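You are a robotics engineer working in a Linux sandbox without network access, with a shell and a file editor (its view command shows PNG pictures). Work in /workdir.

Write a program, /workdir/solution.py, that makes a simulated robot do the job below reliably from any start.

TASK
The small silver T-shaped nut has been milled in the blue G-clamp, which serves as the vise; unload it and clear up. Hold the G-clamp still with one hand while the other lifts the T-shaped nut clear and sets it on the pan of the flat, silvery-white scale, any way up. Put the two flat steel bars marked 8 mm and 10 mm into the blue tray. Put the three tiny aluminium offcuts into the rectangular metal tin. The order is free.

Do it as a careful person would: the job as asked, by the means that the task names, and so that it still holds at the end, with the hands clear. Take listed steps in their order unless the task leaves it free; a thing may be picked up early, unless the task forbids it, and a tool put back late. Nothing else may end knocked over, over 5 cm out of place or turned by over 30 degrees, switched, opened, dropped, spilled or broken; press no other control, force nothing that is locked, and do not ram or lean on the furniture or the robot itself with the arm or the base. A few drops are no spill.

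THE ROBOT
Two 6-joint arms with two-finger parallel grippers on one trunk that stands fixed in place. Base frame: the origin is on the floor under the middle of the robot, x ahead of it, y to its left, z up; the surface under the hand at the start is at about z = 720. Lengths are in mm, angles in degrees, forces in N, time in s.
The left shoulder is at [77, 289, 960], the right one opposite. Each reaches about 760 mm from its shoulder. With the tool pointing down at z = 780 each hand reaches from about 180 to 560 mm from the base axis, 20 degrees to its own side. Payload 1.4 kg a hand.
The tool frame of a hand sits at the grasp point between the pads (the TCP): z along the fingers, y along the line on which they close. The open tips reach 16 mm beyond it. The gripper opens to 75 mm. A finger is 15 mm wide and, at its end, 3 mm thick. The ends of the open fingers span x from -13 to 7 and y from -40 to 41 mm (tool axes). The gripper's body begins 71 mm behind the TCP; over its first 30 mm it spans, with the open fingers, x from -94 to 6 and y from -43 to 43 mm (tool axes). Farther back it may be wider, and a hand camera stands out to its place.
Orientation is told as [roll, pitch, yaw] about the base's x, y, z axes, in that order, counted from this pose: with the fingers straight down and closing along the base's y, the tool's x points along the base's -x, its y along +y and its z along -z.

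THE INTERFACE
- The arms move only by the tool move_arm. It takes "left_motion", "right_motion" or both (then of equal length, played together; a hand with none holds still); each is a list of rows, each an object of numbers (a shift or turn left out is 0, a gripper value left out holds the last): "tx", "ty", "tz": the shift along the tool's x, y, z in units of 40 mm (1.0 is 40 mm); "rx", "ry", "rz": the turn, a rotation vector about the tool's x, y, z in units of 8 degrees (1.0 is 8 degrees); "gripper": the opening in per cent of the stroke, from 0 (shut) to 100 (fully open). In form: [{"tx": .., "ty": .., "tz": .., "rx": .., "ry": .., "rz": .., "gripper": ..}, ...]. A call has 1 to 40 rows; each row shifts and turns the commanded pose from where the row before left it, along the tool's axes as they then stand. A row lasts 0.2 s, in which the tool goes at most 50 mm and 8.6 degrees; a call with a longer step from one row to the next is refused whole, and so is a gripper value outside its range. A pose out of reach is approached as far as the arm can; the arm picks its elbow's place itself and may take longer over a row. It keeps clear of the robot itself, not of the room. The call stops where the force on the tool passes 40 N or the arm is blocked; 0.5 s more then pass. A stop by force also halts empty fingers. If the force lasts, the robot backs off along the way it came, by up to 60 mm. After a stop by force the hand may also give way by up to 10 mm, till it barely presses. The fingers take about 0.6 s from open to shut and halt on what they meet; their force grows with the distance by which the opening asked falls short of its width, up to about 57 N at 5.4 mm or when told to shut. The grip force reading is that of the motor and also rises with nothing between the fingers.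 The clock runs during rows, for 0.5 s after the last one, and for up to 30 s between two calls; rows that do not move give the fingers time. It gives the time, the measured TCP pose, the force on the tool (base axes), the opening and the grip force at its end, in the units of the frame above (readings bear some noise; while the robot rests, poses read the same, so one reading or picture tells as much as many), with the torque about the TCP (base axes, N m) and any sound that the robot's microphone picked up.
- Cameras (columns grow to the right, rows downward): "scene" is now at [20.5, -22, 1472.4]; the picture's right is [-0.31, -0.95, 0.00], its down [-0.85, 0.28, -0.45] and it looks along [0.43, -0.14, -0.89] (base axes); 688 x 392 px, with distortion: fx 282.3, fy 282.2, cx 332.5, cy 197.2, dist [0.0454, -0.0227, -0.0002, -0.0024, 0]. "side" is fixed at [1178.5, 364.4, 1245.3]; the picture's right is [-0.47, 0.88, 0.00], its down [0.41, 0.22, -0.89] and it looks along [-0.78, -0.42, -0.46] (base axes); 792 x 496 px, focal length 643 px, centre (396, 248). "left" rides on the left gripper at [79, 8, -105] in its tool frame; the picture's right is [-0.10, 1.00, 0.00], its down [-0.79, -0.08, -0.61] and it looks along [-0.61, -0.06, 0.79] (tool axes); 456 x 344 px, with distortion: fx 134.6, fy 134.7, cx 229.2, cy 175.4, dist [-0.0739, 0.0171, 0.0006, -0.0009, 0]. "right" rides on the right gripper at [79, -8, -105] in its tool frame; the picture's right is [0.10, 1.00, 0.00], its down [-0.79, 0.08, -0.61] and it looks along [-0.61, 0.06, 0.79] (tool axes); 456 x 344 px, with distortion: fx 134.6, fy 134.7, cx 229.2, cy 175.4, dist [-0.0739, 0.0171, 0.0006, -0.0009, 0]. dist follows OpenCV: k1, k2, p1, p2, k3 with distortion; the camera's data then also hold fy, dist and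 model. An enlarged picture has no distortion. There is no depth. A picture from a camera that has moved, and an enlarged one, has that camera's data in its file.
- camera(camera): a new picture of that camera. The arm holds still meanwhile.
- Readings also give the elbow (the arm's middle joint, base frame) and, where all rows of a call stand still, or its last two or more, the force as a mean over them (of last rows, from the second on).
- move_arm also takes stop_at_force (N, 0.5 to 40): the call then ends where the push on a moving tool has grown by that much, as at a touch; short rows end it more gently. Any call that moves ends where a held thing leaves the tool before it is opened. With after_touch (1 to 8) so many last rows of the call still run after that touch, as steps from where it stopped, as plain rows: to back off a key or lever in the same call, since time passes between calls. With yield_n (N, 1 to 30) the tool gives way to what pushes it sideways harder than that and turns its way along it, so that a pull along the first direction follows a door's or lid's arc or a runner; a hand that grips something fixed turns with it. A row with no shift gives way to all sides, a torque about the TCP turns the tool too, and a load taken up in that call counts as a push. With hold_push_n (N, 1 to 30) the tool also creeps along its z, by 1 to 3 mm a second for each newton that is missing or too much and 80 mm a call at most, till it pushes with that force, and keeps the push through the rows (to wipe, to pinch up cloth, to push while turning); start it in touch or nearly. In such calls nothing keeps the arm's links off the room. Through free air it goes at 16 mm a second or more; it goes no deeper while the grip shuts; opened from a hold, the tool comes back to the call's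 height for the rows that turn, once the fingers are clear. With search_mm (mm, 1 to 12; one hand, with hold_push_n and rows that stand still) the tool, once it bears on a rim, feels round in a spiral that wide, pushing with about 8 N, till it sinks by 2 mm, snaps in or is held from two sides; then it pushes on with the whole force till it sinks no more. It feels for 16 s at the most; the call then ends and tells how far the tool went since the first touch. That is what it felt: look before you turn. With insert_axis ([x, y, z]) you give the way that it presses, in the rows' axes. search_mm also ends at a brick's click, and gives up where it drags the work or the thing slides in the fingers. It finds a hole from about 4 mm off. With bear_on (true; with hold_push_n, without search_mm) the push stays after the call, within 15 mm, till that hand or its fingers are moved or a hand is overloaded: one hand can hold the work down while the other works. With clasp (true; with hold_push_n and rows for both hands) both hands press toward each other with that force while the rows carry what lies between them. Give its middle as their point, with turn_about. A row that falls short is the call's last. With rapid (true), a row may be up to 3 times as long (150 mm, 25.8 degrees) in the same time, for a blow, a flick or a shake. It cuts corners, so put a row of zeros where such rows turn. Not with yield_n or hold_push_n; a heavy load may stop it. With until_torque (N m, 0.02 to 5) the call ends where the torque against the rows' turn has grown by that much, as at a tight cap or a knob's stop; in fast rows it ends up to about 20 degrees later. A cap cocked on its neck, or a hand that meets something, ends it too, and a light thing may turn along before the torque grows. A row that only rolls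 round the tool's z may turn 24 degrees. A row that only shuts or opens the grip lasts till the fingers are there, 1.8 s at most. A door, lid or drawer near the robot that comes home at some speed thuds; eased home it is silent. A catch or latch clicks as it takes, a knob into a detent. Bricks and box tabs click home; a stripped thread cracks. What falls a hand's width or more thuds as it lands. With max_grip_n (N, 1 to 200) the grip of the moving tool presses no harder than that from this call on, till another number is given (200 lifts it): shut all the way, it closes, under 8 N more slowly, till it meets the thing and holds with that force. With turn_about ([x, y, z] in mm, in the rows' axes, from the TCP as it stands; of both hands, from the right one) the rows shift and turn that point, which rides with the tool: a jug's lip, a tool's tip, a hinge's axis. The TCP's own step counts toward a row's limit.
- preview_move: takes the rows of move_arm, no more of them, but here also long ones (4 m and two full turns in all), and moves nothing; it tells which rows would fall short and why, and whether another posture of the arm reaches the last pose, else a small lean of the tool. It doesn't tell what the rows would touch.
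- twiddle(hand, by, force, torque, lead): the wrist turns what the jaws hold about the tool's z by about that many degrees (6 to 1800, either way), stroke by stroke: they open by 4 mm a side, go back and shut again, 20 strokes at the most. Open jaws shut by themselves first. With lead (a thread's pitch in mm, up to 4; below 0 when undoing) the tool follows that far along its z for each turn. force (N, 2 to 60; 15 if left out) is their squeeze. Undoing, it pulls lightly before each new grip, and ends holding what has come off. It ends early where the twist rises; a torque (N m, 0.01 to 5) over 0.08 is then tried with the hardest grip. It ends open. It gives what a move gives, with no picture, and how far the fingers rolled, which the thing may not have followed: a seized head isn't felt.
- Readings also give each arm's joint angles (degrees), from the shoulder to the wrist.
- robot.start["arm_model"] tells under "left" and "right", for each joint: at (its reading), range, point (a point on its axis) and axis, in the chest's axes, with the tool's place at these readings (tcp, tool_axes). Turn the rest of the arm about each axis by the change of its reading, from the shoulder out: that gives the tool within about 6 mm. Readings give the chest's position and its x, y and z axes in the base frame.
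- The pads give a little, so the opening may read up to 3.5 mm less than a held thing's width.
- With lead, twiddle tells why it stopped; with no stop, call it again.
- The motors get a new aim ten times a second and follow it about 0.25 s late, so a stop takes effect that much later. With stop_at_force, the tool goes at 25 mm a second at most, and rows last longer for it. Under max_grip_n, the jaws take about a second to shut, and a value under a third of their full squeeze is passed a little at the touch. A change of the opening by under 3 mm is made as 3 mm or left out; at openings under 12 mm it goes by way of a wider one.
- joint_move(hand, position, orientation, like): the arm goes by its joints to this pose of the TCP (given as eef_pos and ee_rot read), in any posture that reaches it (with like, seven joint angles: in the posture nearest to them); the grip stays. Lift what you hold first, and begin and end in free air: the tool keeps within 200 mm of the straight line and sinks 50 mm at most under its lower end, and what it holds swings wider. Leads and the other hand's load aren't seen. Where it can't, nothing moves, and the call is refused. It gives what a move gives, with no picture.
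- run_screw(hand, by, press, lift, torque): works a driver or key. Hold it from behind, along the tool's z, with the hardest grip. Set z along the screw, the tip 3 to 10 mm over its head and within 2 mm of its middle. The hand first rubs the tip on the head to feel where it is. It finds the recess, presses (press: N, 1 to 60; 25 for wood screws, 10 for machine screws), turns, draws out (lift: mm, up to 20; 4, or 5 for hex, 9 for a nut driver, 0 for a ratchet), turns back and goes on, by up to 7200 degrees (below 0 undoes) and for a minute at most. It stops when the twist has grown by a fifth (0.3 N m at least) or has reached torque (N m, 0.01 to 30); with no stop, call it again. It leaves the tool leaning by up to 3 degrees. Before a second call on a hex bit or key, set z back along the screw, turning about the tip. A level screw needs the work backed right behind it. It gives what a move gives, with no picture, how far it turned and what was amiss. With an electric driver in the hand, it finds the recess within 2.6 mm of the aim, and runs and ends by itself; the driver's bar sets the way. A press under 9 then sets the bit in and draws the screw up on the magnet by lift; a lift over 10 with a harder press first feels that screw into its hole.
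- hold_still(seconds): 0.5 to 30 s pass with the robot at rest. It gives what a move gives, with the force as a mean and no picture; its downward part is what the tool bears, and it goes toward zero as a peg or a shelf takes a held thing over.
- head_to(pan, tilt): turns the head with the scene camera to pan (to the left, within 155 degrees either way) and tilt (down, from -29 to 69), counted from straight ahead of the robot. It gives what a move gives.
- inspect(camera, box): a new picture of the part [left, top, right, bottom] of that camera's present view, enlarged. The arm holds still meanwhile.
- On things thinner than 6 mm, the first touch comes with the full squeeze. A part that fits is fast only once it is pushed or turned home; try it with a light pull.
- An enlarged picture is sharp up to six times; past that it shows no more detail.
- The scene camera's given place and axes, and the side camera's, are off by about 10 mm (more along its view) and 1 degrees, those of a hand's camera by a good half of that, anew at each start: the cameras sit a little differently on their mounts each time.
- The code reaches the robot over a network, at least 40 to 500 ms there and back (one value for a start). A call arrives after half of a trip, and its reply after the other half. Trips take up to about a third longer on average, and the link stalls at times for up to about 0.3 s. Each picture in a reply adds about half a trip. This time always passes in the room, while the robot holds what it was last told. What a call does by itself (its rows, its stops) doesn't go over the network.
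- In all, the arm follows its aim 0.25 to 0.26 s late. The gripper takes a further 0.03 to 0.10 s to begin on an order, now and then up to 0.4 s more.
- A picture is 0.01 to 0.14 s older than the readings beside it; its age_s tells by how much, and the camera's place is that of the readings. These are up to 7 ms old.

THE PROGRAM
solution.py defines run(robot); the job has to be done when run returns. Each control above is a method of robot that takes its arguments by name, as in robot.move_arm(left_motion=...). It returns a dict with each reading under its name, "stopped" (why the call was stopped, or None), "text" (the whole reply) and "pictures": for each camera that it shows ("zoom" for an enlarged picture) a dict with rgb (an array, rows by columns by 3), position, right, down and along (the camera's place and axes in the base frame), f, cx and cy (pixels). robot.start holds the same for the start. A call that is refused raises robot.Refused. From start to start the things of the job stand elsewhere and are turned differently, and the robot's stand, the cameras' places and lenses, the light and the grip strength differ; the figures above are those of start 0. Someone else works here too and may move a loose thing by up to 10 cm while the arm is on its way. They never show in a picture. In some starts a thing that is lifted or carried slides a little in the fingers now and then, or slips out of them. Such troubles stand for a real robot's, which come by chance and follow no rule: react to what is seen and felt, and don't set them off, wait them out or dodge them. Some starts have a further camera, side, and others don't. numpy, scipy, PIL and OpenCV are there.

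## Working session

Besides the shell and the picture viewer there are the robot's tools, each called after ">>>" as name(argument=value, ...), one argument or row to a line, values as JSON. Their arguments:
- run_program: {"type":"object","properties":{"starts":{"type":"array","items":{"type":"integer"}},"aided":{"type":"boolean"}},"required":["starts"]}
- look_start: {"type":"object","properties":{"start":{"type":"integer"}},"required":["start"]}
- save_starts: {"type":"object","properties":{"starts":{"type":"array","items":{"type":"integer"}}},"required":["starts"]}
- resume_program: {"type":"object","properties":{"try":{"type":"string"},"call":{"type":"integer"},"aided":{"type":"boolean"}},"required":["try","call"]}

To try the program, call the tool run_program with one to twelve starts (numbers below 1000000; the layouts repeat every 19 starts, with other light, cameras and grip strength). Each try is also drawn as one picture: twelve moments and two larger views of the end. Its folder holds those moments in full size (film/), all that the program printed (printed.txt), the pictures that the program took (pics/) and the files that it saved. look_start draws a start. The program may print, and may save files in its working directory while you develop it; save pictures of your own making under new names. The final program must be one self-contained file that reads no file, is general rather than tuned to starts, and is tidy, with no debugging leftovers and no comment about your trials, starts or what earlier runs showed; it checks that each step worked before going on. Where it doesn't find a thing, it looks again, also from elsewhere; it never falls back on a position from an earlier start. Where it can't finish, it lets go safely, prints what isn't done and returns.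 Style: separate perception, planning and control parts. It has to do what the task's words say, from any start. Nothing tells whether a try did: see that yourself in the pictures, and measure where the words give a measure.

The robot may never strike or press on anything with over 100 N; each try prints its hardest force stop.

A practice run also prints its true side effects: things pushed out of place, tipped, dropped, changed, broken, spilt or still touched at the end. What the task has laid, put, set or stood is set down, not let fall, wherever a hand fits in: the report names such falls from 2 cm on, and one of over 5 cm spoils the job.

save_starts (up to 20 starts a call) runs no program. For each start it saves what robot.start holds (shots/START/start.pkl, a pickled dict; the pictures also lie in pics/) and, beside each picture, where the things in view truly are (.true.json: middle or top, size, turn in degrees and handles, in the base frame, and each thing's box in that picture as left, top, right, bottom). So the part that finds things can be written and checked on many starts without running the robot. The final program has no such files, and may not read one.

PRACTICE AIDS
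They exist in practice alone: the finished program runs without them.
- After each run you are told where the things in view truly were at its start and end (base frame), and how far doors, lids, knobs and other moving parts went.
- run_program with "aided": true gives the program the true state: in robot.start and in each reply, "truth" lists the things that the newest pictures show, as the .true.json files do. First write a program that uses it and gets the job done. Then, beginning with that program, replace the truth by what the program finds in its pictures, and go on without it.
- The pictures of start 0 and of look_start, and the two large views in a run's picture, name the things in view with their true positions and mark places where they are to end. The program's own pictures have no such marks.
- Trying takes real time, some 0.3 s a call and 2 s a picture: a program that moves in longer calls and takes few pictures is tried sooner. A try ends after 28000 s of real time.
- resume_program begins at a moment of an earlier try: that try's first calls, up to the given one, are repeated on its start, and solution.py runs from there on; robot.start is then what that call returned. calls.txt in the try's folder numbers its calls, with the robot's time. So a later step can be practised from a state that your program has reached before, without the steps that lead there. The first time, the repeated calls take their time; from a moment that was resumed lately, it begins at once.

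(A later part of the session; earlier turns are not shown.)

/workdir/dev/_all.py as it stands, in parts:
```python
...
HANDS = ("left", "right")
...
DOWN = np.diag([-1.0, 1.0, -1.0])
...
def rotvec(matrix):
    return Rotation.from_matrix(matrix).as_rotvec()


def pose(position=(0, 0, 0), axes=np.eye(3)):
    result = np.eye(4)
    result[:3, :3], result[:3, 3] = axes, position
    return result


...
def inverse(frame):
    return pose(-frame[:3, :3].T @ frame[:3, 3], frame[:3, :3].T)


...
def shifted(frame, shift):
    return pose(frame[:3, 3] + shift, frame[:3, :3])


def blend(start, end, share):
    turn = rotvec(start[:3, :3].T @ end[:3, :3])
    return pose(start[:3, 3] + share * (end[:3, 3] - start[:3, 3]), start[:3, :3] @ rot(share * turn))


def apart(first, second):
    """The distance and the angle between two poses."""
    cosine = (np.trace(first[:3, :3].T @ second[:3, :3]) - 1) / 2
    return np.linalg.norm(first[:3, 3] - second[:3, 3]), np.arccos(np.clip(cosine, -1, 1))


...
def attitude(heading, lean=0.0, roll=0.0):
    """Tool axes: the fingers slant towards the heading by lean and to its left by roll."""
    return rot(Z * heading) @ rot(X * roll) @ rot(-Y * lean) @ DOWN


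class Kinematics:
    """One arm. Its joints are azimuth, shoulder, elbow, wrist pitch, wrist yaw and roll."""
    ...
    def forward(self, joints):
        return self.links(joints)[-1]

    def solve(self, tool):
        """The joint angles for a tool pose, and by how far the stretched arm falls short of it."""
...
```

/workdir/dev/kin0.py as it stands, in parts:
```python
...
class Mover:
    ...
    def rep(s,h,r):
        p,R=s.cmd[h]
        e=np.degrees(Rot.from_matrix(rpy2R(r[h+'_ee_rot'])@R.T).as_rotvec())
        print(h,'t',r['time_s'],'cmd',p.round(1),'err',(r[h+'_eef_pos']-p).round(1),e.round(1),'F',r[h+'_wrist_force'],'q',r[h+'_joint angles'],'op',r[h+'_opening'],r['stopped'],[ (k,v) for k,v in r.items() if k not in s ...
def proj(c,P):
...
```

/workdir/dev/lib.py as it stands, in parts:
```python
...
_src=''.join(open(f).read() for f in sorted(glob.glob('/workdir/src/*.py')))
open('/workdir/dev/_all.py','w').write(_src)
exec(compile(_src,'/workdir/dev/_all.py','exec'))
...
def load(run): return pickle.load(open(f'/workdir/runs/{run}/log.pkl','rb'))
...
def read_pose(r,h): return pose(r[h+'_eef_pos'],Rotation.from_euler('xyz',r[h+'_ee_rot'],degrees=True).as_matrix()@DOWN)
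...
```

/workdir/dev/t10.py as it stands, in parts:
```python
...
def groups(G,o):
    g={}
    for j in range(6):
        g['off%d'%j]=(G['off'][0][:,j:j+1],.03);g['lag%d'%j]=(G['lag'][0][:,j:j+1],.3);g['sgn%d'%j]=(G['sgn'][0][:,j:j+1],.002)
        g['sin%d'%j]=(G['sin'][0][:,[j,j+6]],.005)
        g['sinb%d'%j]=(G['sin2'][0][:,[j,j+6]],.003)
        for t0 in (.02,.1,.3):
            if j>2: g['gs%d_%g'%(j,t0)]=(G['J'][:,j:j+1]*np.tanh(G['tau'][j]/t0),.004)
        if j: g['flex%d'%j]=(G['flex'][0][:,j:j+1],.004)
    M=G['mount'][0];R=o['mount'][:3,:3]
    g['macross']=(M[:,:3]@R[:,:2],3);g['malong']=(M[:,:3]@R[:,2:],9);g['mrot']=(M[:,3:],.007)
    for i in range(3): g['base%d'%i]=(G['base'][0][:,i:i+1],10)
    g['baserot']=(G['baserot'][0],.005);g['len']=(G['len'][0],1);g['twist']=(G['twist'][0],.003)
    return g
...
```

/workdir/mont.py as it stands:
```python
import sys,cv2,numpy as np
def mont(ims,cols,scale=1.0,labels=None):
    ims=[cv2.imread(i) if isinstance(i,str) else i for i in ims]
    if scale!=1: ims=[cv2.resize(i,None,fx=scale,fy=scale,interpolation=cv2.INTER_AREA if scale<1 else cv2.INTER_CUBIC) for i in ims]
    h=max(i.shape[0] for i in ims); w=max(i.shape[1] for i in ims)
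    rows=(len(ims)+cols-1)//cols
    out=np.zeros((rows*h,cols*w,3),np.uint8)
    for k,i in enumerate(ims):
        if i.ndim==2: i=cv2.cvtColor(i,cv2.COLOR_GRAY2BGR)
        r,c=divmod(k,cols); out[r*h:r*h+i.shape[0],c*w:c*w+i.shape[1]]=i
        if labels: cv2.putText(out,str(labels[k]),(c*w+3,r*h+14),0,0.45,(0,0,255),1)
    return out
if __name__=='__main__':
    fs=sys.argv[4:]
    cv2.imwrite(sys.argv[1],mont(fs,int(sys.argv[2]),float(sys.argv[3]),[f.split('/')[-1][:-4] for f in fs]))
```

```bash
cd /workdir; cat >> dev/lib.py <<'E'
class Rec:
    def __init__(s,robot):
        s.r=robot;s.start=robot.start;s.Refused=robot.Refused;s.log=[('start',{},robot.start)]
    def __getattr__(s,n):
        def f(**k):
            r=getattr(s.r,n)(**k);s.log.append((n,k,r));return r
        return f
    def save(s): pickle.dump(s.log,open('log.pkl','wb'))
def rpy(T): return [float(a) for a in Rotation.from_matrix(T[:3,:3]@DOWN).as_euler('xyz',degrees=True)]
E
cat > solution.py <<'E'
import sys; sys.path.insert(0,'/workdir/dev')
from lib import *
def run(robot):
    r=Rec(robot);h='right';K=Kinematics(r.start,h);S={}
    def rows(a,b,step=30,turn=7):
        d,an=apart(a,b);n=int(max(1,np.ceil(d/step),np.ceil(degrees(an)/turn)));out=[]
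        for i in range(n):
            D=inverse(blend(a,b,i/n))@blend(a,b,(i+1)/n)
            out.append(dict(zip(('tx','ty','tz','rx','ry','rz'),map(float,np.r_[D[:3,3]/40,degrees(rotvec(D[:3,:3]))/8]))))
        return out
    def rep(tag,x,goal=None):
        T=read_pose(x,h);S['T']=T;q=K.solve(T)[0];S['q']=q
        g=S['c'] if goal is None else goal
        print('%-8s t%.1f'%(tag,x['time_s']),'err',(T[:3,3]-g[:3,3]).round(1),'lag',degrees(K.solve(S['c'])[0]-q),'qerr',degrees(K.solve(g)[0]-q),'F',x[h+'_wrist_force'],x['stopped'] or '')
    def go(T,tag='go',goal=None,step=30,**k):
        x=r.move_arm(**{h+'_motion':rows(S['c'],T,step)},**k);S['c']=T;rep(tag,x,goal);return x
    def settle(T,n=3):
        for i in range(n): go(K.forward(K.solve(S['c'])[0]+K.solve(T)[0]-S['q']),' fix',T)
    try:
        S['c']=read_pose(r.start,h)
        go(S['c'],'zero')
        T=pose((400,-100,900),attitude(.3,.2))
        x=r.joint_move(hand=h,position=list(map(float,T[:3,3])),orientation=rpy(T));S['c']=T;rep('jm',x);print(x['text'])
        go(T,'zero');rep('hold',r.hold_still(seconds=1))
        for T in (pose((380,-60,830),attitude(.5,.1)),pose((620,-20,830),attitude(.45,.65)),pose((450,-400,830),attitude(-.8,.3))):
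            go(T);rep('hold',r.hold_still(seconds=1));settle(T)
            T2=shifted(T,-35*Z);go(shifted(S['c'],-35*Z),'down',T2);settle(T2)
            T2=shifted(T2,-10*Z);go(shifted(S['c'],-10*Z),'down',T2);settle(T2,1)
            T2=shifted(T2,4*Y);go(shifted(S['c'],4*Y),'side',T2);settle(T2,2)
            go(shifted(T,30*Z),'up')
        T=pose((390,-60,860),attitude(.3,.1));go(T)
        go(pose((390,-60,770),attitude(.3,.1)),'down')
        for i in range(12): go(shifted(S['c'],-4*Z),'creep')
        go(shifted(S['c'],60*Z),'up')
        c0=S['c'];x=go(shifted(S['c'],-80*Z),'touch',step=5,stop_at_force=8);print(x['text'])
        S['c']=S['T'];go(S['c'],'zero');go(shifted(S['c'],40*Z),'up');go(shifted(S['c'],-20*Z),'down');go(shifted(S['c'],60*Z),'up')
        for g in (50,55,30,0,100):
            x=r.move_arm(**{h+'_motion':[dict(gripper=g)]});print(g,x['time_s'],x[h+'_opening'],x[h+'_grasp_force'])
        x=r.preview_move(**{h+'_motion':[dict(tx=-12,tz=0)]});print(x)
        x=r.preview_move(**{h+'_motion':[dict(tx=-1,tz=0)]});print(x)
    finally: r.save()
E
```

```text
(no output)
```

>>> run_program(
  starts=[0],
  aided=true,
)

```text
start 0: the program ran to its end; ended at 100 s after 76 calls; force stops 0; side effects: none; picture: runs/007_start0/film.png
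truly, at the start (base frame, mm): g clamp middle [550.0, -82.0, 733.0], turned 0.0 degrees; t-slot nut middle [602.0, -95.0, 729.0], turned -90.0 degrees; parts scale pan top [510.0, -414.0, 738.0], turned 0.0 degrees; steel parallel middle [402.0, 53.0, 725.0], turned -115.0 degrees; hardware tray middle [460.0, -247.0, 735.0], turned 0.0 degrees; steel parallel middle [597.0, -236.0, 724.0], turned -91.0 degrees; aluminium offcut middle [643.0, 269.0, 726.0], turned -75.0 degrees; offcut tin middle [539.0, 296.0, 745.0], turned 100.0 degrees; aluminium offcut middle [547.0, 82.0, 726.0], turned -79.0 degrees; aluminium offcut middle [591.0, 15.0, 726.0], turned 165.0 degrees; parts scale middle [510.0, -432.0, 729.0], turned 0.0 degrees; spanner middle [710.0, -182.0, 725.0], turned -78.0 degrees; parts scale tare button middle [565.0, -518.0, 739.0], slid to -0.0 (shut 0.0, open 2.0)
truly, at the end (base frame, mm): g clamp middle [550.0, -82.0, 733.0], turned 0.0 degrees; t-slot nut middle [602.0, -95.0, 729.0], turned -90.0 degrees; parts scale pan top [510.0, -414.0, 738.0], turned 0.0 degrees; steel parallel middle [402.0, 53.0, 725.0], turned -115.0 degrees; hardware tray middle [460.0, -247.0, 735.0], turned 0.0 degrees; steel parallel middle [597.0, -236.0, 724.0], turned -91.0 degrees; aluminium offcut middle [643.0, 269.0, 726.0], turned -75.0 degrees; offcut tin middle [539.0, 296.0, 745.0], turned 100.0 degrees; aluminium offcut middle [547.0, 82.0, 726.0], turned -79.0 degrees; aluminium offcut middle [591.0, 15.0, 726.0], turned 165.0 degrees; spanner middle [710.0, -182.0, 725.0], turned -78.0 degrees; parts scale middle [510.0, -432.0, 729.0], turned 0.0 degrees
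truly, parts that move: parts scale tare button slides from 0 (shut) to 2 (open) mm: -0 at the start, -0 to -0 on the way, -0 at the end
 'foot_top_z': [720.0, 770.0]}, {'name': 'aluminium offcut', 'centre': [547.0, 82.0, 726.0], 'size': [26.0, 18.0, 12.0], 'yaw': -79.0, 'tilt': 0, 'foot_top_z': [720.0, 732.0]}, {'name': 'aluminium offcut', 'centre': [591.0, 15.0, 726.0], 'size': [20.0, 22.0, 12.0], 'yaw': 165.0, 'tilt': 0, 'foot_top_z': [720.0, 732.0]}, {'name': 'spanner', 'centre': [710.0, -182.0, 725.0], 'size': [235.0, 44.0, 12.0], 'yaw': -78.0, 'tilt': 1, 'foot_top_z': [718.0, 733.0], 'handles': [[710.0, -183.0, 725.0]]}, {'name': 'parts scale', 'centre': [510.0, -432.0, 729.0], 'size': [170.0, 220.0, 18.0], 'yaw': 0.0, 'tilt': 0, 'foot_top_z': [720.0, 738.0]}], 'pictures': {}}
{'stopped': None, 'text': 'every row is in reach', 'every row is in reach': '', 'truth': [{'name': 'g clamp', 'centre': [550.0, -82.0, 733.0], 'size': [194.0, 99.0, 27.0], 'yaw': 0.0, 'tilt': 0, 'foot_top_z': [720.0, 747.0], 'handles': [[575.0, -44.0, 730.0]]}, {'name': 't-slot nut', 'centre': [602.0, -95.0, 729.0], 'size': [22.0, 26.0, 18.0], 'yaw': -90.0, 'tilt': 0, 'foot_top_z': [720.0, 738.0]}, {'name': 'parts scale pan', 'top': [510.0, -414.0, 738.0], 'size': [146.0, 140.0], 'yaw': 0.0}, {'name': 'steel parallel', 'centre': [402.0, 53.0, 725.0], 'size': [70.0, 35.0, 10.0], 'yaw': -115.0, 'tilt': 0, 'foot_top_z': [720.0, 730.0]}, {'name': 'hardware tray', 'centre': [460.0, -247.0, 735.0], 'size': [160.0, 110.0, 30.0], 'yaw': 0.0, 'tilt': 0, 'foot_top_z': [720.0, 750.0]}, {'name': 'steel parallel', 'centre': [597.0, -236.0, 724.0], 'size': [70.0, 35.0, 8.0], 'yaw': -91.0, 'tilt': 0, 'foot_top_z': [720.0, 728.0]}, {'name': 'aluminium offcut', 'centre': [643.0, 269.0, 726.0], 'size': [23.0,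 20.0, 12.0], 'yaw': -75.0, 'tilt': 0, 'foot_top_z': [720.0, 732.0]}, {'name': 'offcut tin', 'centre': [539.0, 296.0, 745.0], 'size': [150.0, 100.0, 50.0], 'yaw': 100.0, 'tilt': 0, 'foot_top_z': [720.0, 770.0]}, {'name': 'aluminium offcut', 'centre': [547.0, 82.0, 726.0], 'size': [26.0, 18.0, 12.0], 'yaw': -79.0, 'tilt': 0, 'foot_top_z': [720.0, 732.0]}, {'name': 'aluminium offcut', 'centre': [591.0, 15.0, 726.0], 'size': [20.0, 22.0, 12.0], 'yaw': 165.0, 'tilt': 0, 'foot_top_z': [720.0, 732.0]}, {'name': 'spanner', 'centre': [710.0, -182.0, 725.0], 'size': [235.0, 44.0, 12.0], 'yaw': -78.0, 'tilt': 1, 'foot_top_z': [718.0, 733.0], 'handles': [[710.0, -183.0, 725.0]]}, {'name': 'parts scale', 'centre': [510.0, -432.0, 729.0], 'size': [170.0, 220.0, 18.0], 'yaw': 0.0, 'tilt': 0, 'foot_top_z': [720.0, 738.0]}], 'pictures': {}}
```

```bash
cd /workdir; cut -c1-230 runs/007_start0/printed.txt | grep -v "^truth\|^left_\|^chest\|^head"
```

```text
zero     t1.0 err [ 0.2 -0.1  0. ] lag [ 0.03 -0.04  0.05 -0.01 -0.    0.03] qerr [ 0.03 -0.04  0.05 -0.01 -0.    0.03] F [-0.2, -0.3, -0.6] 
jm       t2.2 err [-1.6 -0.9 -0.8] lag [ 0.07  0.24 -0.55  0.15 -0.03 -0.52] qerr [ 0.07  0.24 -0.55  0.15 -0.03 -0.52] F [-5.2, -2.6, -2.0] 
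time_s: 2.2
right_eef_pos: [398.4, -100.9, 899.2]
right_ee_rot: [0.1, -11.3, 16.6]
right_wrist_force: [-5.2, -2.6, -2.0]
right_ft_torque: [0.04, 0.05, -0.03]
right_opening: 75.0
right_grasp_force: 0.1
right_joint angles: [30.1, 27.4, 0.0, 88.0, 53.6, 92.5, 13.3]
right_elbow: [183.0, -229.1, 1194.0]
zero     t3.3 err [-2.2 -0.1 -0.9] lag [-0.04  0.29 -0.64  0.22 -0.13 -0.52] qerr [-0.04  0.29 -0.64  0.22 -0.13 -0.52] F [-2.7, -1.2, -1.1] 
hold     t5.3 err [-2.1  0.  -0.8] lag [-0.04  0.26 -0.57  0.18 -0.13 -0.53] qerr [-0.04  0.26 -0.57  0.18 -0.13 -0.53] F [-2.9, -1.3, -1.8] 
go       t6.8 err [-1.8 -3.   3.3] lag [ 0.19  0.92 -0.76 -0.21  0.14 -0.46] qerr [ 0.19  0.92 -0.76 -0.21  0.14 -0.46] F [-2.6, -3.1, 2.0] 
hold     t8.8 err [-1.6 -3.1  3.4] lag [ 0.21  1.   -0.86 -0.09  0.15 -0.44] qerr [ 0.21  1.   -0.86 -0.09  0.15 -0.44] F [-2.5, -3.5, 0.9] 
 fix     t9.8 err [1.3 0.8 0.3] lag [ 0.21  0.77 -0.38 -0.26  0.14 -0.19] qerr [-0.   -0.23  0.48 -0.17 -0.02  0.25] F [-4.6, -4.1, 0.6] 
 fix     t10.9 err [1.5 1.3 0.6] lag [ 0.16  0.55  0.15 -0.4   0.14  0.02] qerr [-0.05 -0.21  0.53 -0.14  0.    0.21] F [0.3, -0.6, 0.6] 
 fix     t12.0 err [-0.7 -0.1 -3.2] lag [ 0.11  0.29 -0.2   0.08  0.11  0.12] qerr [-0.05 -0.26 -0.35  0.48 -0.03  0.1 ] F [-1.2, -1.2, -0.4] 
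down     t13.3 err [0.4 1.5 1.1] lag [ 0.02  1.01 -0.34  0.2   0.1   0.14] qerr [-0.14  0.38 -0.35  0.55 -0.04  0.12] F [1.5, 0.4, 1.9] 
 fix     t14.4 err [-1.7 -1.4 -3.2] lag [ 0.07  0.65 -0.56  0.26  0.03  0.13] qerr [ 0.05 -0.36 -0.22  0.06 -0.07 -0.01] F [-3.6, -2.5, 1.0] 
 fix     t15.5 err [-0.7  0.2 -1.5] lag [ 0.01  0.29 -0.34  0.07 -0.01  0.12] qerr [-0.06 -0.36  0.22 -0.19 -0.04 -0.02] F [-4.0, -3.2, -0.2] 
 fix     t16.6 err [-0.1 -0.4 -1.3] lag [ 0.06  0.02 -0.2  -0.02 -0.04  0.12] qerr [ 0.05 -0.27  0.13 -0.09 -0.03 -0.  ] F [-1.3, -0.6, 0.1] 
down     t17.7 err [2.4 2.8 4.9] lag [-0.1   0.62  0.38 -0.4  -0.03  0.07] qerr [-0.11  0.33  0.72 -0.47 -0.02 -0.05] F [2.8, 2.3, 1.0] 
 fix     t18.8 err [-0.6 -0.4 -1.1] lag [-0.1   0.7  -0.04  0.01 -0.01  0.02] qerr [-0.01  0.08 -0.42  0.41  0.01 -0.05] F [-0.2, -0.9, 1.7] 
side     t19.9 err [-2.6 -4.  -3.7] lag [ 0.11  0.78 -0.92  0.4   0.01  0.23] qerr [ 0.2   0.17 -1.3   0.8   0.04  0.15] F [-2.0, -2.9, 1.2] 
 fix     t20.9 err [2.2 0.9 0.1] lag [ 0.22  0.5  -0.36  0.31 -0.07  0.29] qerr [ 0.11 -0.28  0.55 -0.09 -0.08  0.07] F [-4.0, -4.2, 0.9] 
 fix     t22.2 err [1.4 1.7 0.2] lag [ 0.17  0.34 -0.01  0.39 -0.12  0.21] qerr [-0.04 -0.15  0.35  0.08 -0.05 -0.09] F [1.1, 0.6, 1.2] 
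up       t23.7 err [-1.5 -0.4 -6.9] lag [-0.05 -0.94 -0.16  0.25  0.01 -0.31] qerr [-0.05 -0.94 -0.16  0.25  0.01 -0.31] F [0.2, -0.6, -2.4] 
go       t26.6 err [-1.9  1.7  2.7] lag [-0.28  0.45 -0.25 -0.25  0.32 -0.29] qerr [-0.28  0.45 -0.25 -0.25  0.32 -0.29] F [-16.5, -7.7, -0.6] 
hold     t28.4 err [-1.1  2.1  2.6] lag [-0.28  0.18  0.2  -0.34  0.32 -0.29] qerr [-0.28  0.18  0.2  -0.34  0.32 -0.29] F [-10.4, -5.4, -1.9] 
 fix     t29.5 err [0.6 0.7 2.3] lag [-0.36  0.29  0.41 -0.39  0.52 -0.41] qerr [-0.08  0.11  0.2  -0.05  0.2  -0.12] F [4.1, 1.9, 0.6] 
 fix     t30.6 err [-2.  -0.9 -6.1] lag [-0.42  0.01 -0.15 -0.2   0.74 -0.46] qerr [-0.06 -0.28 -0.56  0.19  0.22 -0.04] F [3.1, 1.9, 0.7] 
 fix     t31.8 err [ 0.3 -1.3 -2.2] lag [-0.2   0.03 -0.68  0.27  0.3  -0.27] qerr [ 0.22  0.02 -0.53  0.47 -0.45  0.19] F [-3.9, -1.7, -1.7] 
down     t33.0 err [3.1 0.4 9.4] lag [-0.23  0.78  0.05 -0.2   0.32 -0.29] qerr [ 0.19  0.8   0.15  0.02 -0.42  0.17] F [-2.4, -0.9, 1.1] 
 fix     t34.1 err [ 0.  -0.3 -0.3] lag [-0.14  1.05 -0.63  0.37  0.06 -0.2 ] qerr [ 0.09  0.27 -0.68  0.57 -0.26  0.08] F [4.7, 2.2, 0.3] 
 fix     t35.3 err [-0.8 -0.6 -1.3] lag [-0.08  0.87 -0.42 -0.   -0.15 -0.06] qerr [ 0.06 -0.18  0.21 -0.37 -0.21  0.14] F [-8.9, -4.7, -0.5] 
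 fix     t36.5 err [ 0.4  0.  -1. ] lag [-0.08  0.58 -0.06 -0.12 -0.12  0.04] qerr [ 0.   -0.29  0.36 -0.12  0.03  0.09] F [-10.3, -5.3, 0.7] 
down     t37.5 err [1.7 0.4 4.1] lag [-0.06  0.89  0.37 -0.56 -0.13  0.05] qerr [ 0.02 -0.02  0.88 -0.6   0.02  0.11] F [1.3, 0.7, 1.2] 
 fix     t38.6 err [-1.2 -0.3 -4.6] lag [-0.1   0.67 -0.14 -0.06 -0.08  0.11] qerr [-0.04 -0.22 -0.51  0.49  0.05  0.06] F [2.6, 1.4, 1.6] 
side     t39.8 err [-0.2 -2.7 -4.6] lag [ 0.14  1.03 -0.98  0.6  -0.12  0.3 ] qerr [ 0.19  0.16 -1.37  1.16  0.01  0.24] F [-9.5, -4.6, 1.3] 
 fix     t40.9 err [1.6 0.1 1.4] lag [ 0.17  0.89 -0.47  0.5  -0.06  0.5 ] qerr [ 0.03 -0.15  0.51 -0.1   0.05  0.2 ] F [-9.2, -5.4, 0.5] 
 fix     t42.0 err [1.6 0.6 1.5] lag [ 0.22  0.65  0.23  0.3  -0.09  0.16] qerr [ 0.05 -0.24  0.7  -0.21 -0.03 -0.34] F [-3.6, -2.5, 0.1] 
up       t43.5 err [ 5.2  3.2 12.2] lag [-0.06  0.43  1.04  0.49  0.07 -0.17] qerr [-0.06  0.43  1.04  0.49  0.07 -0.17] F [2.4, 1.4, 0.8] 
go       t47.2 err [ 0.7  2.  -4.3] lag [-0.22 -0.83  0.27  0.09 -0.19  0.04] qerr [-0.22 -0.83  0.27  0.09 -0.19  0.04] F [-1.9, 0.5, -1.9] 
hold     t49.1 err [ 0.2  1.9 -4.2] lag [-0.23 -0.77  0.21  0.05 -0.11  0.03] qerr [-0.23 -0.77  0.21  0.05 -0.11  0.03] F [2.3, 0.4, -1.9] 
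 fix     t50.2 err [ 1.   0.3 -0.1] lag [-0.25 -0.97  0.51 -0.08 -0.24  0.04] qerr [-0.02 -0.2   0.3  -0.12 -0.14  0.01] F [0.4, 0.5, -2.3] 
 fix     t51.4 err [ 0.9 -0.1  0.4] lag [-0.21 -1.12  0.85 -0.28 -0.39  0.11] qerr [ 0.04 -0.15  0.34 -0.21 -0.15  0.07] F [3.8, 0.3, -2.8] 
 fix     t52.5 err [-0.4 -0.3  0. ] lag [-0.23 -1.13  0.89 -0.41 -0.19  0.01] qerr [-0.02 -0.02  0.03 -0.12  0.2  -0.1 ] F [3.5, -1.2, -0.6] 
down     t53.8 err [ 0.  -0.3  9. ] lag [-0.26  0.66  0.22 -0.4  -0.13 -0.03] qerr [-0.05  1.81 -0.74 -0.03  0.26 -0.13] F [-1.0, 0.8, 2.2] 
 fix     t54.9 err [-3.7  0.  -4.4] lag [-0.19  0.39 -0.46  0.03 -0.02 -0.  ] qerr [ 0.08 -0.27 -0.68  0.43  0.12  0.03] F [-5.2, 2.5, 1.1] 
 fix     t55.9 err [-0.2  0.  -2. ] lag [-0.28  0.17 -0.64  0.41  0.23 -0.05] qerr [-0.09 -0.22 -0.18  0.38  0.24 -0.05] F [-3.3, 1.5, -0.1] 
 fix     t57.2 err [-0.3 -0.3 -0.8] lag [-0.18  0.   -0.55  0.33  0.12 -0.05] qerr [ 0.09 -0.17  0.09 -0.08 -0.1   0.01] F [1.3, 0.5, -1.1] 
down     t58.4 err [ 3.3 -0.8  5.1] lag [-0.23  0.57 -0.01 -0.08  0.12 -0.08] qerr [ 0.04  0.42  0.62 -0.49 -0.1  -0.03] F [2.3, -0.2, 0.0] 
 fix     t59.5 err [ 1.1 -0.9  1.6] lag [-0.1   0.68  0.23 -0.22  0.02 -0.08] qerr [ 0.13  0.11  0.23 -0.15 -0.11 -0.  ] F [0.7, -0.2, 2.0] 
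side     t60.5 err [ 0.4 -2.4  0.4] lag [ 0.18  0.48  0.27 -0.19 -0.15  0.17] qerr [ 0.41 -0.09  0.27 -0.11 -0.28  0.25] F [0.1, -0.9, 1.1] 
 fix     t61.6 err [ 0.9  0.3 -0.3] lag [ 0.1   0.31  0.48 -0.23 -0.14  0.13] qerr [-0.07 -0.17  0.22 -0.04  0.02 -0.04] F [-0.4, -0.6, 0.8] 
 fix     t62.8 err [-1.   0.7 -1.1] lag [ 0.01  0.18  0.43 -0.33 -0.05  0.04] qerr [-0.09 -0.13 -0.06 -0.09  0.09 -0.1 ] F [0.9, -1.7, 1.6] 
up       t64.3 err [-0.7  2.9 -6. ] lag [-0.4  -0.92  0.03 -0.02  0.16 -0.49] qerr [-0.4  -0.92  0.03 -0.02  0.16 -0.49] F [0.0, 0.7, -1.3] 
go       t67.6 err [ 1.6 -0.3  1.4] lag [-0.01  0.28 -0.09  0.25  0.49 -0.28] qerr [-0.01  0.28 -0.09  0.25  0.49 -0.28] F [-6.2, -4.4, -0.2] 
down     t69.1 err [0.2 0.7 5.8] lag [-0.13  1.11 -0.48  0.    0.24 -0.3 ] qerr [-0.13  1.11 -0.48  0.    0.24 -0.3 ] F [-0.2, 0.5, 1.1] 
creep    t70.1 err [-0.1  0.1  5.4] lag [-0.05  0.94 -0.3  -0.29  0.14 -0.23] qerr [-0.05  0.94 -0.3  -0.29  0.14 -0.23] F [-1.3, -0.1, 1.3] 
creep    t71.2 err [0.6 0.2 4.6] lag [-0.02  0.73 -0.12 -0.26  0.12 -0.09] qerr [-0.02  0.73 -0.12 -0.26  0.12 -0.09] F [-0.9, -0.4, 1.8] 
creep    t72.3 err [-0.6 -0.4  4.1] lag [-0.08  0.64 -0.11 -0.53  0.23 -0.17] qerr [-0.08  0.64 -0.11 -0.53  0.23 -0.17] F [-3.0, -1.3, 2.2] 
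creep    t73.4 err [0.4 1.2 4.2] lag [-0.18  0.6   0.03 -0.31  0.22 -0.16] qerr [-0.18  0.6   0.03 -0.31  0.22 -0.16] F [-1.7, -1.1, 2.8] 
creep    t74.5 err [2.3 1.  4.8] lag [ 0.    0.59  0.21 -0.26  0.18 -0.07] qerr [ 0.    0.59  0.21 -0.26  0.18 -0.07] F [-2.6, -1.4, 2.8] 
creep    t75.6 err [1.8 1.4 5.1] lag [-0.08  0.68  0.14 -0.27  0.19 -0.15] qerr [-0.08  0.68  0.14 -0.27  0.19 -0.15] F [-0.6, -1.4, 0.3] 
creep    t76.7 err [2.  1.5 5. ] lag [-0.07  0.63  0.2  -0.29  0.19 -0.14] qerr [-0.07  0.63  0.2  -0.29  0.19 -0.14] F [0.4, 0.4, 1.5] 
creep    t77.8 err [2.1 1.4 5. ] lag [-0.06  0.64  0.19 -0.28  0.19 -0.13] qerr [-0.06  0.64  0.19 -0.28  0.19 -0.13] F [0.7, 0.3, 2.4] 
creep    t78.9 err [2.2 1.5 6.1] lag [-0.06  0.77  0.24 -0.47  0.19 -0.13] qerr [-0.06  0.77  0.24 -0.47  0.19 -0.13] F [-2.3, -1.7, 4.2] 
creep    t80.0 err [2.  1.8 9.8] lag [-0.11  1.26  0.3  -1.01  0.18 -0.08] qerr [-0.11  1.26  0.3  -1.01  0.18 -0.08] F [-3.3, -2.1, 5.2] 
creep    t81.1 err [ 2.4  1.6 13.4] lag [-0.03  1.73  0.36 -1.52  0.07  0.1 ] qerr [-0.03  1.73  0.36 -1.52  0.07  0.1 ] F [-1.5, -1.8, 7.4] 
creep    t82.2 err [ 2.1  2.1 17.2] lag [-0.11  2.25  0.4  -2.07  0.08  0.02] qerr [-0.11  2.25  0.4  -2.07  0.08  0.02] F [-5.1, -3.4, 7.8] 
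up       t83.5 err [-5.4 -2.8 -8.4] lag [-0.17 -0.83 -0.77  0.38  0.12  0.1 ] qerr [-0.17 -0.83 -0.77  0.38  0.12  0.1 ] F [-2.3, -3.2, -1.7] 
touch    t87.0 err [ 1.4  0.9 39. ] lag [-0.03  5.31  0.39 -5.44  0.07  0.09] qerr [-0.03  5.31  0.39 -5.44  0.07  0.09] F [0.5, 0.7, 0.1] stopped in row 13 (right hand): the force on the tool changed by as much as was asked; the 
time_s: 87.0
right_eef_pos: [391.4, -59.1, 741.0]
right_ee_rot: [0.0, -6.0, 17.3]
right_wrist_force: [0.5, 0.7, 0.1]
right_ft_torque: [-0.05, 0.06, 0.0]
right_opening: 75.0
right_grasp_force: 0.0
right_joint angles: [34.9, 49.7, 0.0, 89.4, 35.2, 91.8, 17.5]
right_elbow: [242.0, -173.0, 1131.0]
right joints allow a turn about the tool's z of: [100.0, -140.0]
stopped in row 13 (right hand): the force on the tool changed by as much as was asked; the commanded pose now lies on the row's line, as far along as the tool got
zero     t88.1 err [0. 0. 0.] lag [0. 0. 0. 0. 0. 0.] qerr [0. 0. 0. 0. 0. 0.] F [0.9, 0.6, 0.0] 
up       t89.4 err [-2.1 -2.8 -9.4] lag [ 0.15 -0.95 -0.75  1.07  0.01  0.03] qerr [ 0.15 -0.95 -0.75  1.07  0.01  0.03] F [2.9, 2.1, -3.4] 
down     t90.5 err [5.3 3.2 5.9] lag [ 0.04  0.75  0.26  0.45  0.05 -0.01] qerr [ 0.04  0.75  0.26  0.45  0.05 -0.01] F [-1.1, -0.4, 1.9] 
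up       t91.8 err [-1.2 -1.3 -6.9] lag [ 0.03 -0.74 -0.44  0.65  0.03  0.11] qerr [ 0.03 -0.74 -0.44  0.65  0.03  0.11] F [4.6, 1.9, -2.5] 
50 93.1 38.0 0.1
55 94.7 41.0 0.1
30 96.0 23.0 0.0
0 97.3 0.0 43.6
100 99.0 74.8 0.0
{'stopped': None, 'text': "right hand would fall short: row 1 (row 1: the arm can't take that pose from this posture; short by 379.0 mm and 0.0 degrees; no clear posture reaches the last pose from here)", 'right hand would fall sh
{'stopped': None, 'text': 'every row is in reach', 'every row is in reach': '', 'truth': [{'name': 'g clamp', 'centre': [550.0, -82.0, 733.0], 'size': [194.0, 99.0, 27.0], 'yaw': 0.0, 'tilt': 0, 'foot_top_z': [720.0, 747.0], 'hand
```

```bash
cd /workdir; cat > dev/t12.py <<'E'
from lib import *
for run in ('006_start0','006_start8','006_start16'):
    L=load(run);st=L[0][2]
    for h in HANDS:
        K=Kinematics(st,h);E=[]
        for n,k,r in L:
            if h+'_eef_pos' in r and n!='move_arm':
                a=np.array(r[h+'_joint angles']);T=read_pose(r,h);q=degrees(K.solve(T)[0])
                E.append(np.r_[q-[a[0],a[1],a[3],a[4],a[5]-90,a[6]],q[4]+a[5]-90,q[5]+a[6]])
        E=np.array(E);print(run,h,K.root,E.mean(0),E.std(0))
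    print(st['arm_model']['left'])
E
python3 dev/t12.py; python3 mont.py v/a.png 3 1 $(ls runs/005_start0/pics/*zoom*.png | head -6); ls runs/005_start0/pics/*.png
```

```text
006_start0 left [ 60. 300. 960.] [12.83  0.   -0.01  0.   -0.    1.47  2.27  0.02] [95.92  0.05  0.07  0.07  0.03 56.51 16.62  0.05]
006_start0 right [  60. -300.  960.] [ -0.     0.    -0.01   0.02   6.5   -0.01  -0.   -25.79] [ 0.04  0.05  0.07  0.06 21.4   0.04  0.03 74.36]
{'at': [31.7, 16.57, 0.0, 89.62, 73.36, 89.53, 31.53], 'range': [[-148.0, 173.0], [-88.0, 118.0], [0.0, 0.0], [2.0, 175.0], [-88.0, 88.0], [2.0, 178.0], [-118.0, 118.0]], 'point': [[60.0, 300.0, -40.9], [77.0, 289.5, 0.0], [77.0, 289.5, 0.0], [141.1, 249.9, 253.0], [355.5, 117.5, 242.3], [389.6, 96.5, 168.7], [356.1, 116.8, 133.0]], 'axis': [[0.0, 0.0, -1.0], [0.5254, 0.8508, 0.0], [0.0, 0.0, 0.0], [0.5254, 0.8508, 0.0], [0.5254, 0.8508, 0.0], [0.8508, -0.5254, 0.0079], [-0.0024, 0.0111, 0.9999]], 'slides': [False, False, False, False, False, False, False], 'tcp': [312.4, 115.5, 1.9], 'tool_axes': [[-1.0, 0.0029, -0.0024], [0.003, 0.9999, -0.0111], [0.0024, -0.0111, -0.9999]]}
006_start8 left [ 59.9 300.2 959.9] [  7.16   0.03  -0.05   0.02  -0.01 -14.69   9.36   0.  ] [101.63   0.06   0.09   0.06   0.03  76.41  29.4    0.04]
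006_start8 right [  59.9 -299.8  959.9] [ -0.03   0.    -0.02   0.01  -0.95  -0.01   0.   -15.25] [ 0.04  0.06  0.07  0.05 22.25  0.05  0.03 72.18]
{'at': [35.23, 22.91, 0.0, 80.84, 75.64, 89.47, 35.07], 'range': [[-148.0, 173.0], [-88.0, 118.0], [0.0, 0.0], [2.0, 175.0], [-88.0, 88.0], [2.0, 178.0], [-118.0, 118.0]], 'point': [[60.0, 300.0, -40.9], [76.3, 288.4, 0.0], [76.3, 288.4, 0.0], [160.3, 229.2, 243.2], [366.3, 83.7, 243.2], [399.2, 60.5, 169.6], [367.1, 82.8, 133.9]], 'axis': [[0.0, 0.0, -1.0], [0.5768, 0.8169, 0.0], [0.0, 0.0, 0.0], [0.5768, 0.8169, 0.0], [0.5768, 0.8169, 0.0], [0.8168, -0.5768, 0.0106], [-0.0033, 0.0136, 0.9999]], 'slides': [False, False, False, False, False, False, False], 'tcp': [323.5, 81.1, 2.8], 'tool_axes': [[-1.0, 0.0027, -0.0033], [0.0028, 0.9999, -0.0136], [0.0033, -0.0136, -0.9999]]}
006_start16 left [ 60.  299.9 959.9] [ 12.25  -0.01  -0.01   0.01   0.   -11.01  -1.92   0.03] [96.91  0.05  0.08  0.06  0.04 58.47 14.19  0.05]
006_start16 right [  60.  -300.1  959.9] [  0.02  -0.    -0.01   0.03  10.14   0.03   0.01 -31.36] [ 0.05  0.04  0.05  0.06 24.11  0.05  0.04 78.85]
{'at': [43.4, 15.46, 0.0, 91.17, 73.41, 90.07, 43.17], 'range': [[-148.0, 173.0], [-88.0, 118.0], [0.0, 0.0], [2.0, 175.0], [-88.0, 88.0], [2.0, 178.0], [-118.0, 118.0]], 'point': [[60.0, 300.0, -40.9], [74.5, 286.2, 0.0], [74.5, 286.2, 0.0], [125.6, 237.9, 254.5], [308.7, 64.8, 241.8], [337.4, 37.7, 167.8], [308.7, 64.9, 132.5]], 'axis': [[0.0, 0.0, -1.0], [0.6871, 0.7266, 0.0], [0.0, 0.0, 0.0], [0.6871, 0.7266, 0.0], [0.6871, 0.7266, 0.0], [0.7266, -0.6871, -0.0006], [-0.0004, -0.0013, 1.0]], 'slides': [False, False, False, False, False, False, False], 'tcp': [264.7, 65.3, 1.5], 'tool_axes': [[-1.0, 0.004, -0.0004], [0.004, 1.0, 0.0013], [0.0004, 0.0013, -1.0]]}
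runs/005_start0/pics/000_left.png
runs/005_start0/pics/000_right.png
runs/005_start0/pics/000_scene.png
runs/005_start0/pics/000_side.png
runs/005_start0/pics/006_zoom.png
runs/005_start0/pics/007_zoom.png
runs/005_start0/pics/008_zoom.png
runs/005_start0/pics/012_zoom.png
runs/005_start0/pics/013_zoom.png
runs/005_start0/pics/014_zoom.png
runs/005_start0/pics/018_zoom.png
runs/005_start0/pics/019_zoom.png
runs/005_start0/pics/020_zoom.png
runs/005_start0/pics/024_zoom.png
runs/005_start0/pics/025_zoom.png
runs/005_start0/pics/026_zoom.png
runs/005_start0/pics/034_right.png
runs/005_start0/pics/035_zoom.png
runs/005_start0/pics/037_zoom.png
runs/005_start0/pics/040_right.png
runs/005_start0/pics/041_zoom.png
runs/005_start0/pics/043_zoom.png
runs/005_start0/pics/047_right.png
runs/005_start0/pics/048_zoom.png
runs/005_start0/pics/049_zoom.png
```

View /workdir/v/a.png

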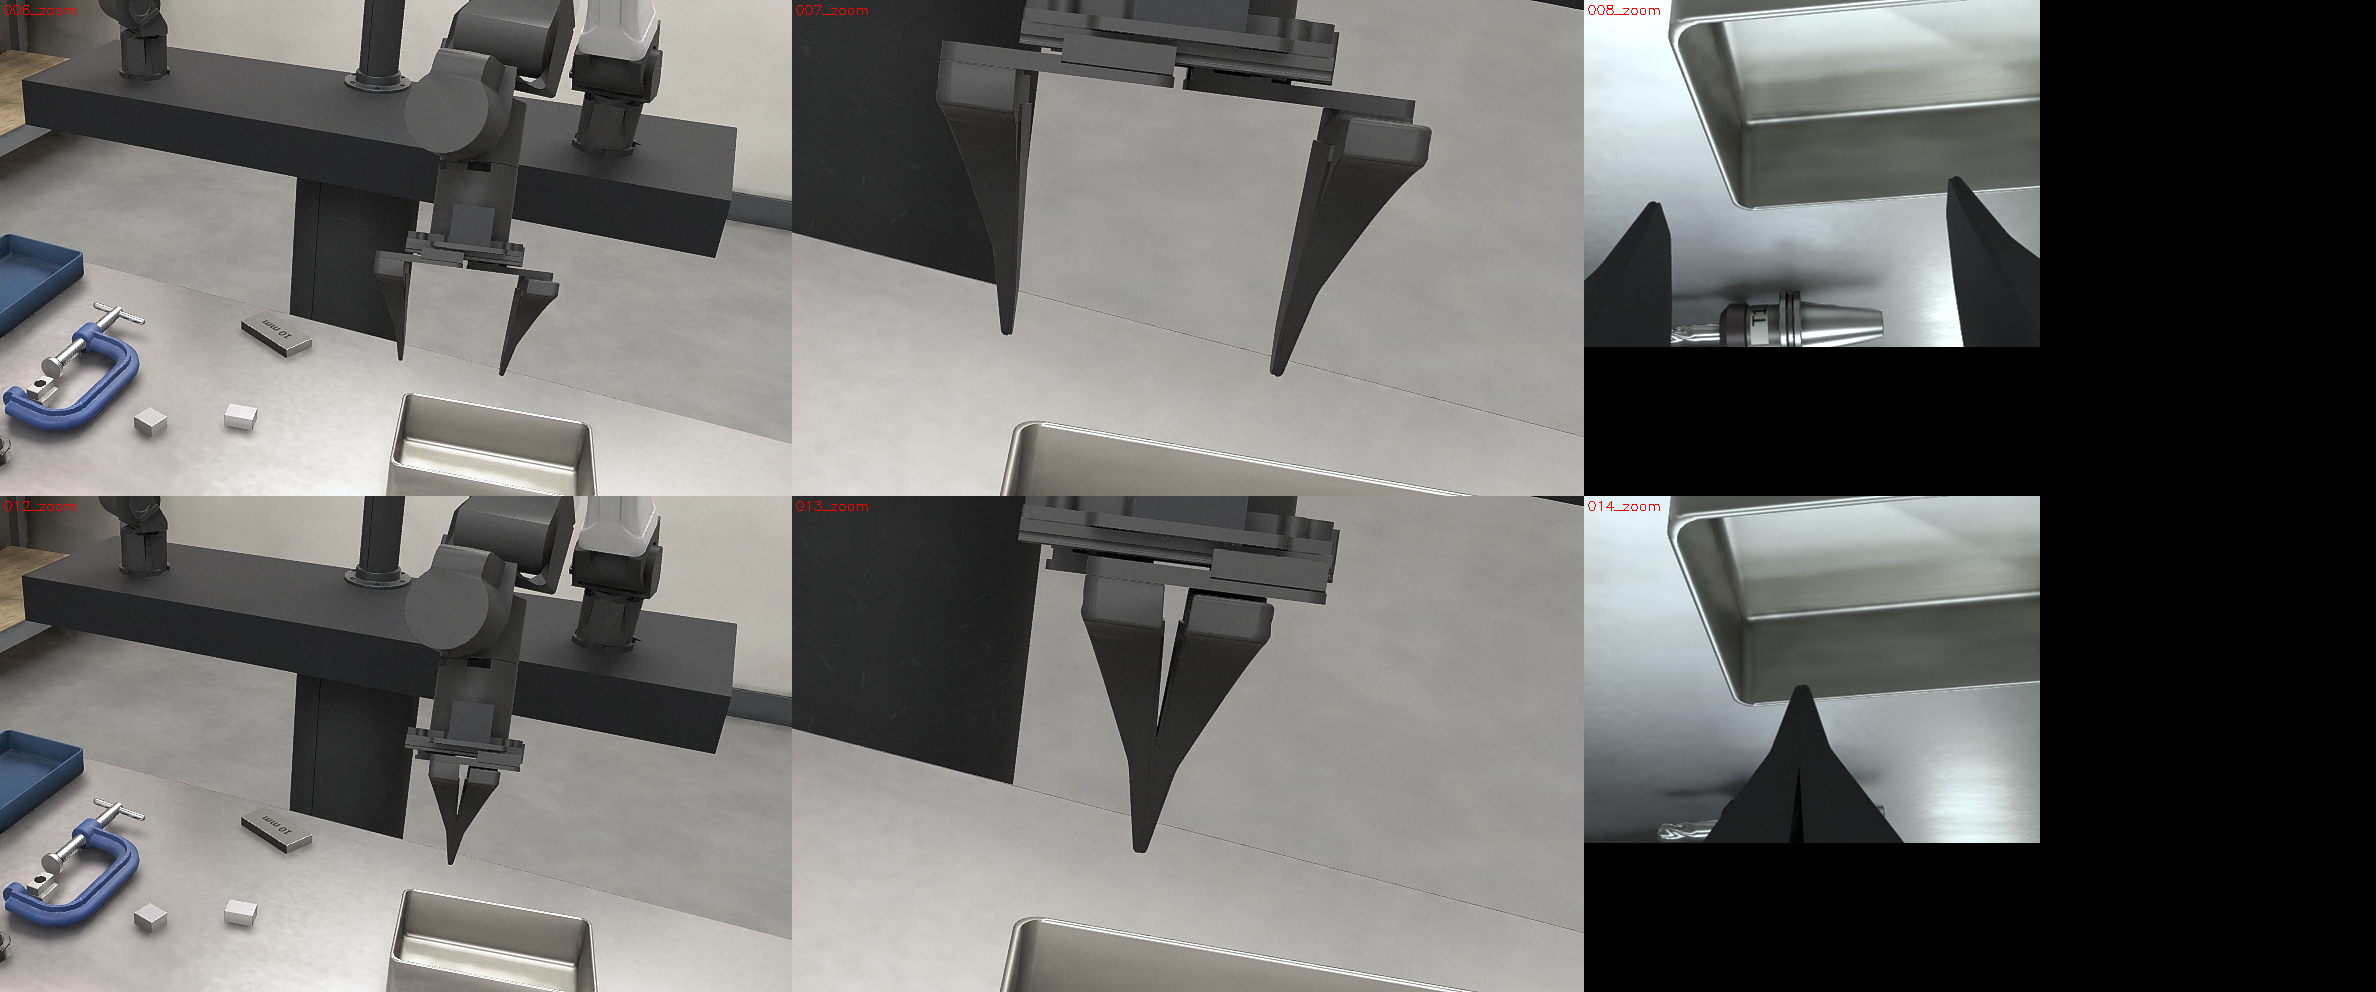

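```bash
cd /workdir; python3 - <<'E'
s=open('dev/t10.py').read()
s=s.replace("    g['baserot']","""    J=G['J'];q=o['q'];Rz=rot(Z*q[0])
    for i in range(3):
        g['cart%d'%i]=(J[:,:3]@np.linalg.solve(J[:3,:3],np.eye(3)[:,i:i+1])*57.3,.1)
        g['rad%d'%i]=(np.r_[Rz[:,i],0,0,0][:,None]*57.3,.1)
    g['pitchinv']=(np.r_[0,0,0,Rz[:,1]][:,None]/np.sin(q[2]-radians(13.8)),.01)
    g['baserot']""")
open('dev/t13.py','w').write(s)
E
python3 dev/t13.py; python3 mont.py v/a.png 2 2 runs/005_start0/pics/008_zoom.png runs/005_start0/pics/014_zoom.png; cat runs/005_start0/calls.txt | cut -c1-150 | head -16
```

```text
1537.4099981323054
base0 12.372; base1 1.639; base2 0.625; baserot 0.547; cart0 1.119; cart1 0.027; cart2 0.020; flex1 0.001; flex2 0.055; flex3 1.160; flex4 0.039; flex5 0.229; gs3_0.02 0.004; gs3_0.1 0.003; gs3_0.3 0.538; gs4_0.02 0.001; gs4_0.1 0.101; gs4_0.3 0.336; gs5_0.02 0.229; gs5_0.1 0.229; gs5_0.3 0.229; lag0 0.036; lag1 0.046; lag2 0.001; lag3 0.001; lag4 0.002; lag5 0.001; len 1.052; macross 2.375; malong 9.392; mrot 0.381; off0 0.440; off1 0.573; off2 0.015; off3 3.102; off4 1.311; off5 3.114; pitchinv 0.487; rad0 3.842; rad1 0.029; rad2 3.751; sgn0 0.126; sgn1 0.025; sgn2 0.000; sgn3 0.000; sgn4 0.059; sgn5 0.000; sin0 0.002; sin1 0.396; sin2 0.002; sin3 0.005; sin4 0.007; sin5 0.001; sinb0 0.004; sinb1 0.003; sinb2 0.001; sinb3 0.061; sinb4 0.004; sinb5 0.042; twist 0.072; white0 0.000; white1 0.000; white2 0.000; white3 0.000; white4 0.000; white5 0.001; wp 0.478; wr 0.099; 
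[0.73 0.54 0.33] [0.08 0.11 0.11]
[0.74 0.63 1.29] [0.12 0.35 0.1 ]
[0.55 0.9  0.97] [0.13 0.2  0.12]
[1.51 0.33 0.93] [0.2  0.37 0.17]
[0.57 0.54 0.46] [0.13 0.15 0.12]
[0.84 0.67 0.58] [0.15 0.14 0.15]
1 3.0 s move_arm
2 5.4 s move_arm
3 6.9 s move_arm
4 8.8 s hold_still
5 9.3 s inspect
6 9.9 s inspect
7 10.4 s inspect
8 12.1 s move_arm
9 14.0 s hold_still
10 14.3 s inspect
11 14.9 s inspect
12 15.4 s inspect
13 19.1 s move_arm
14 21.0 s hold_still
15 21.5 s inspect
16 22.0 s inspect
```

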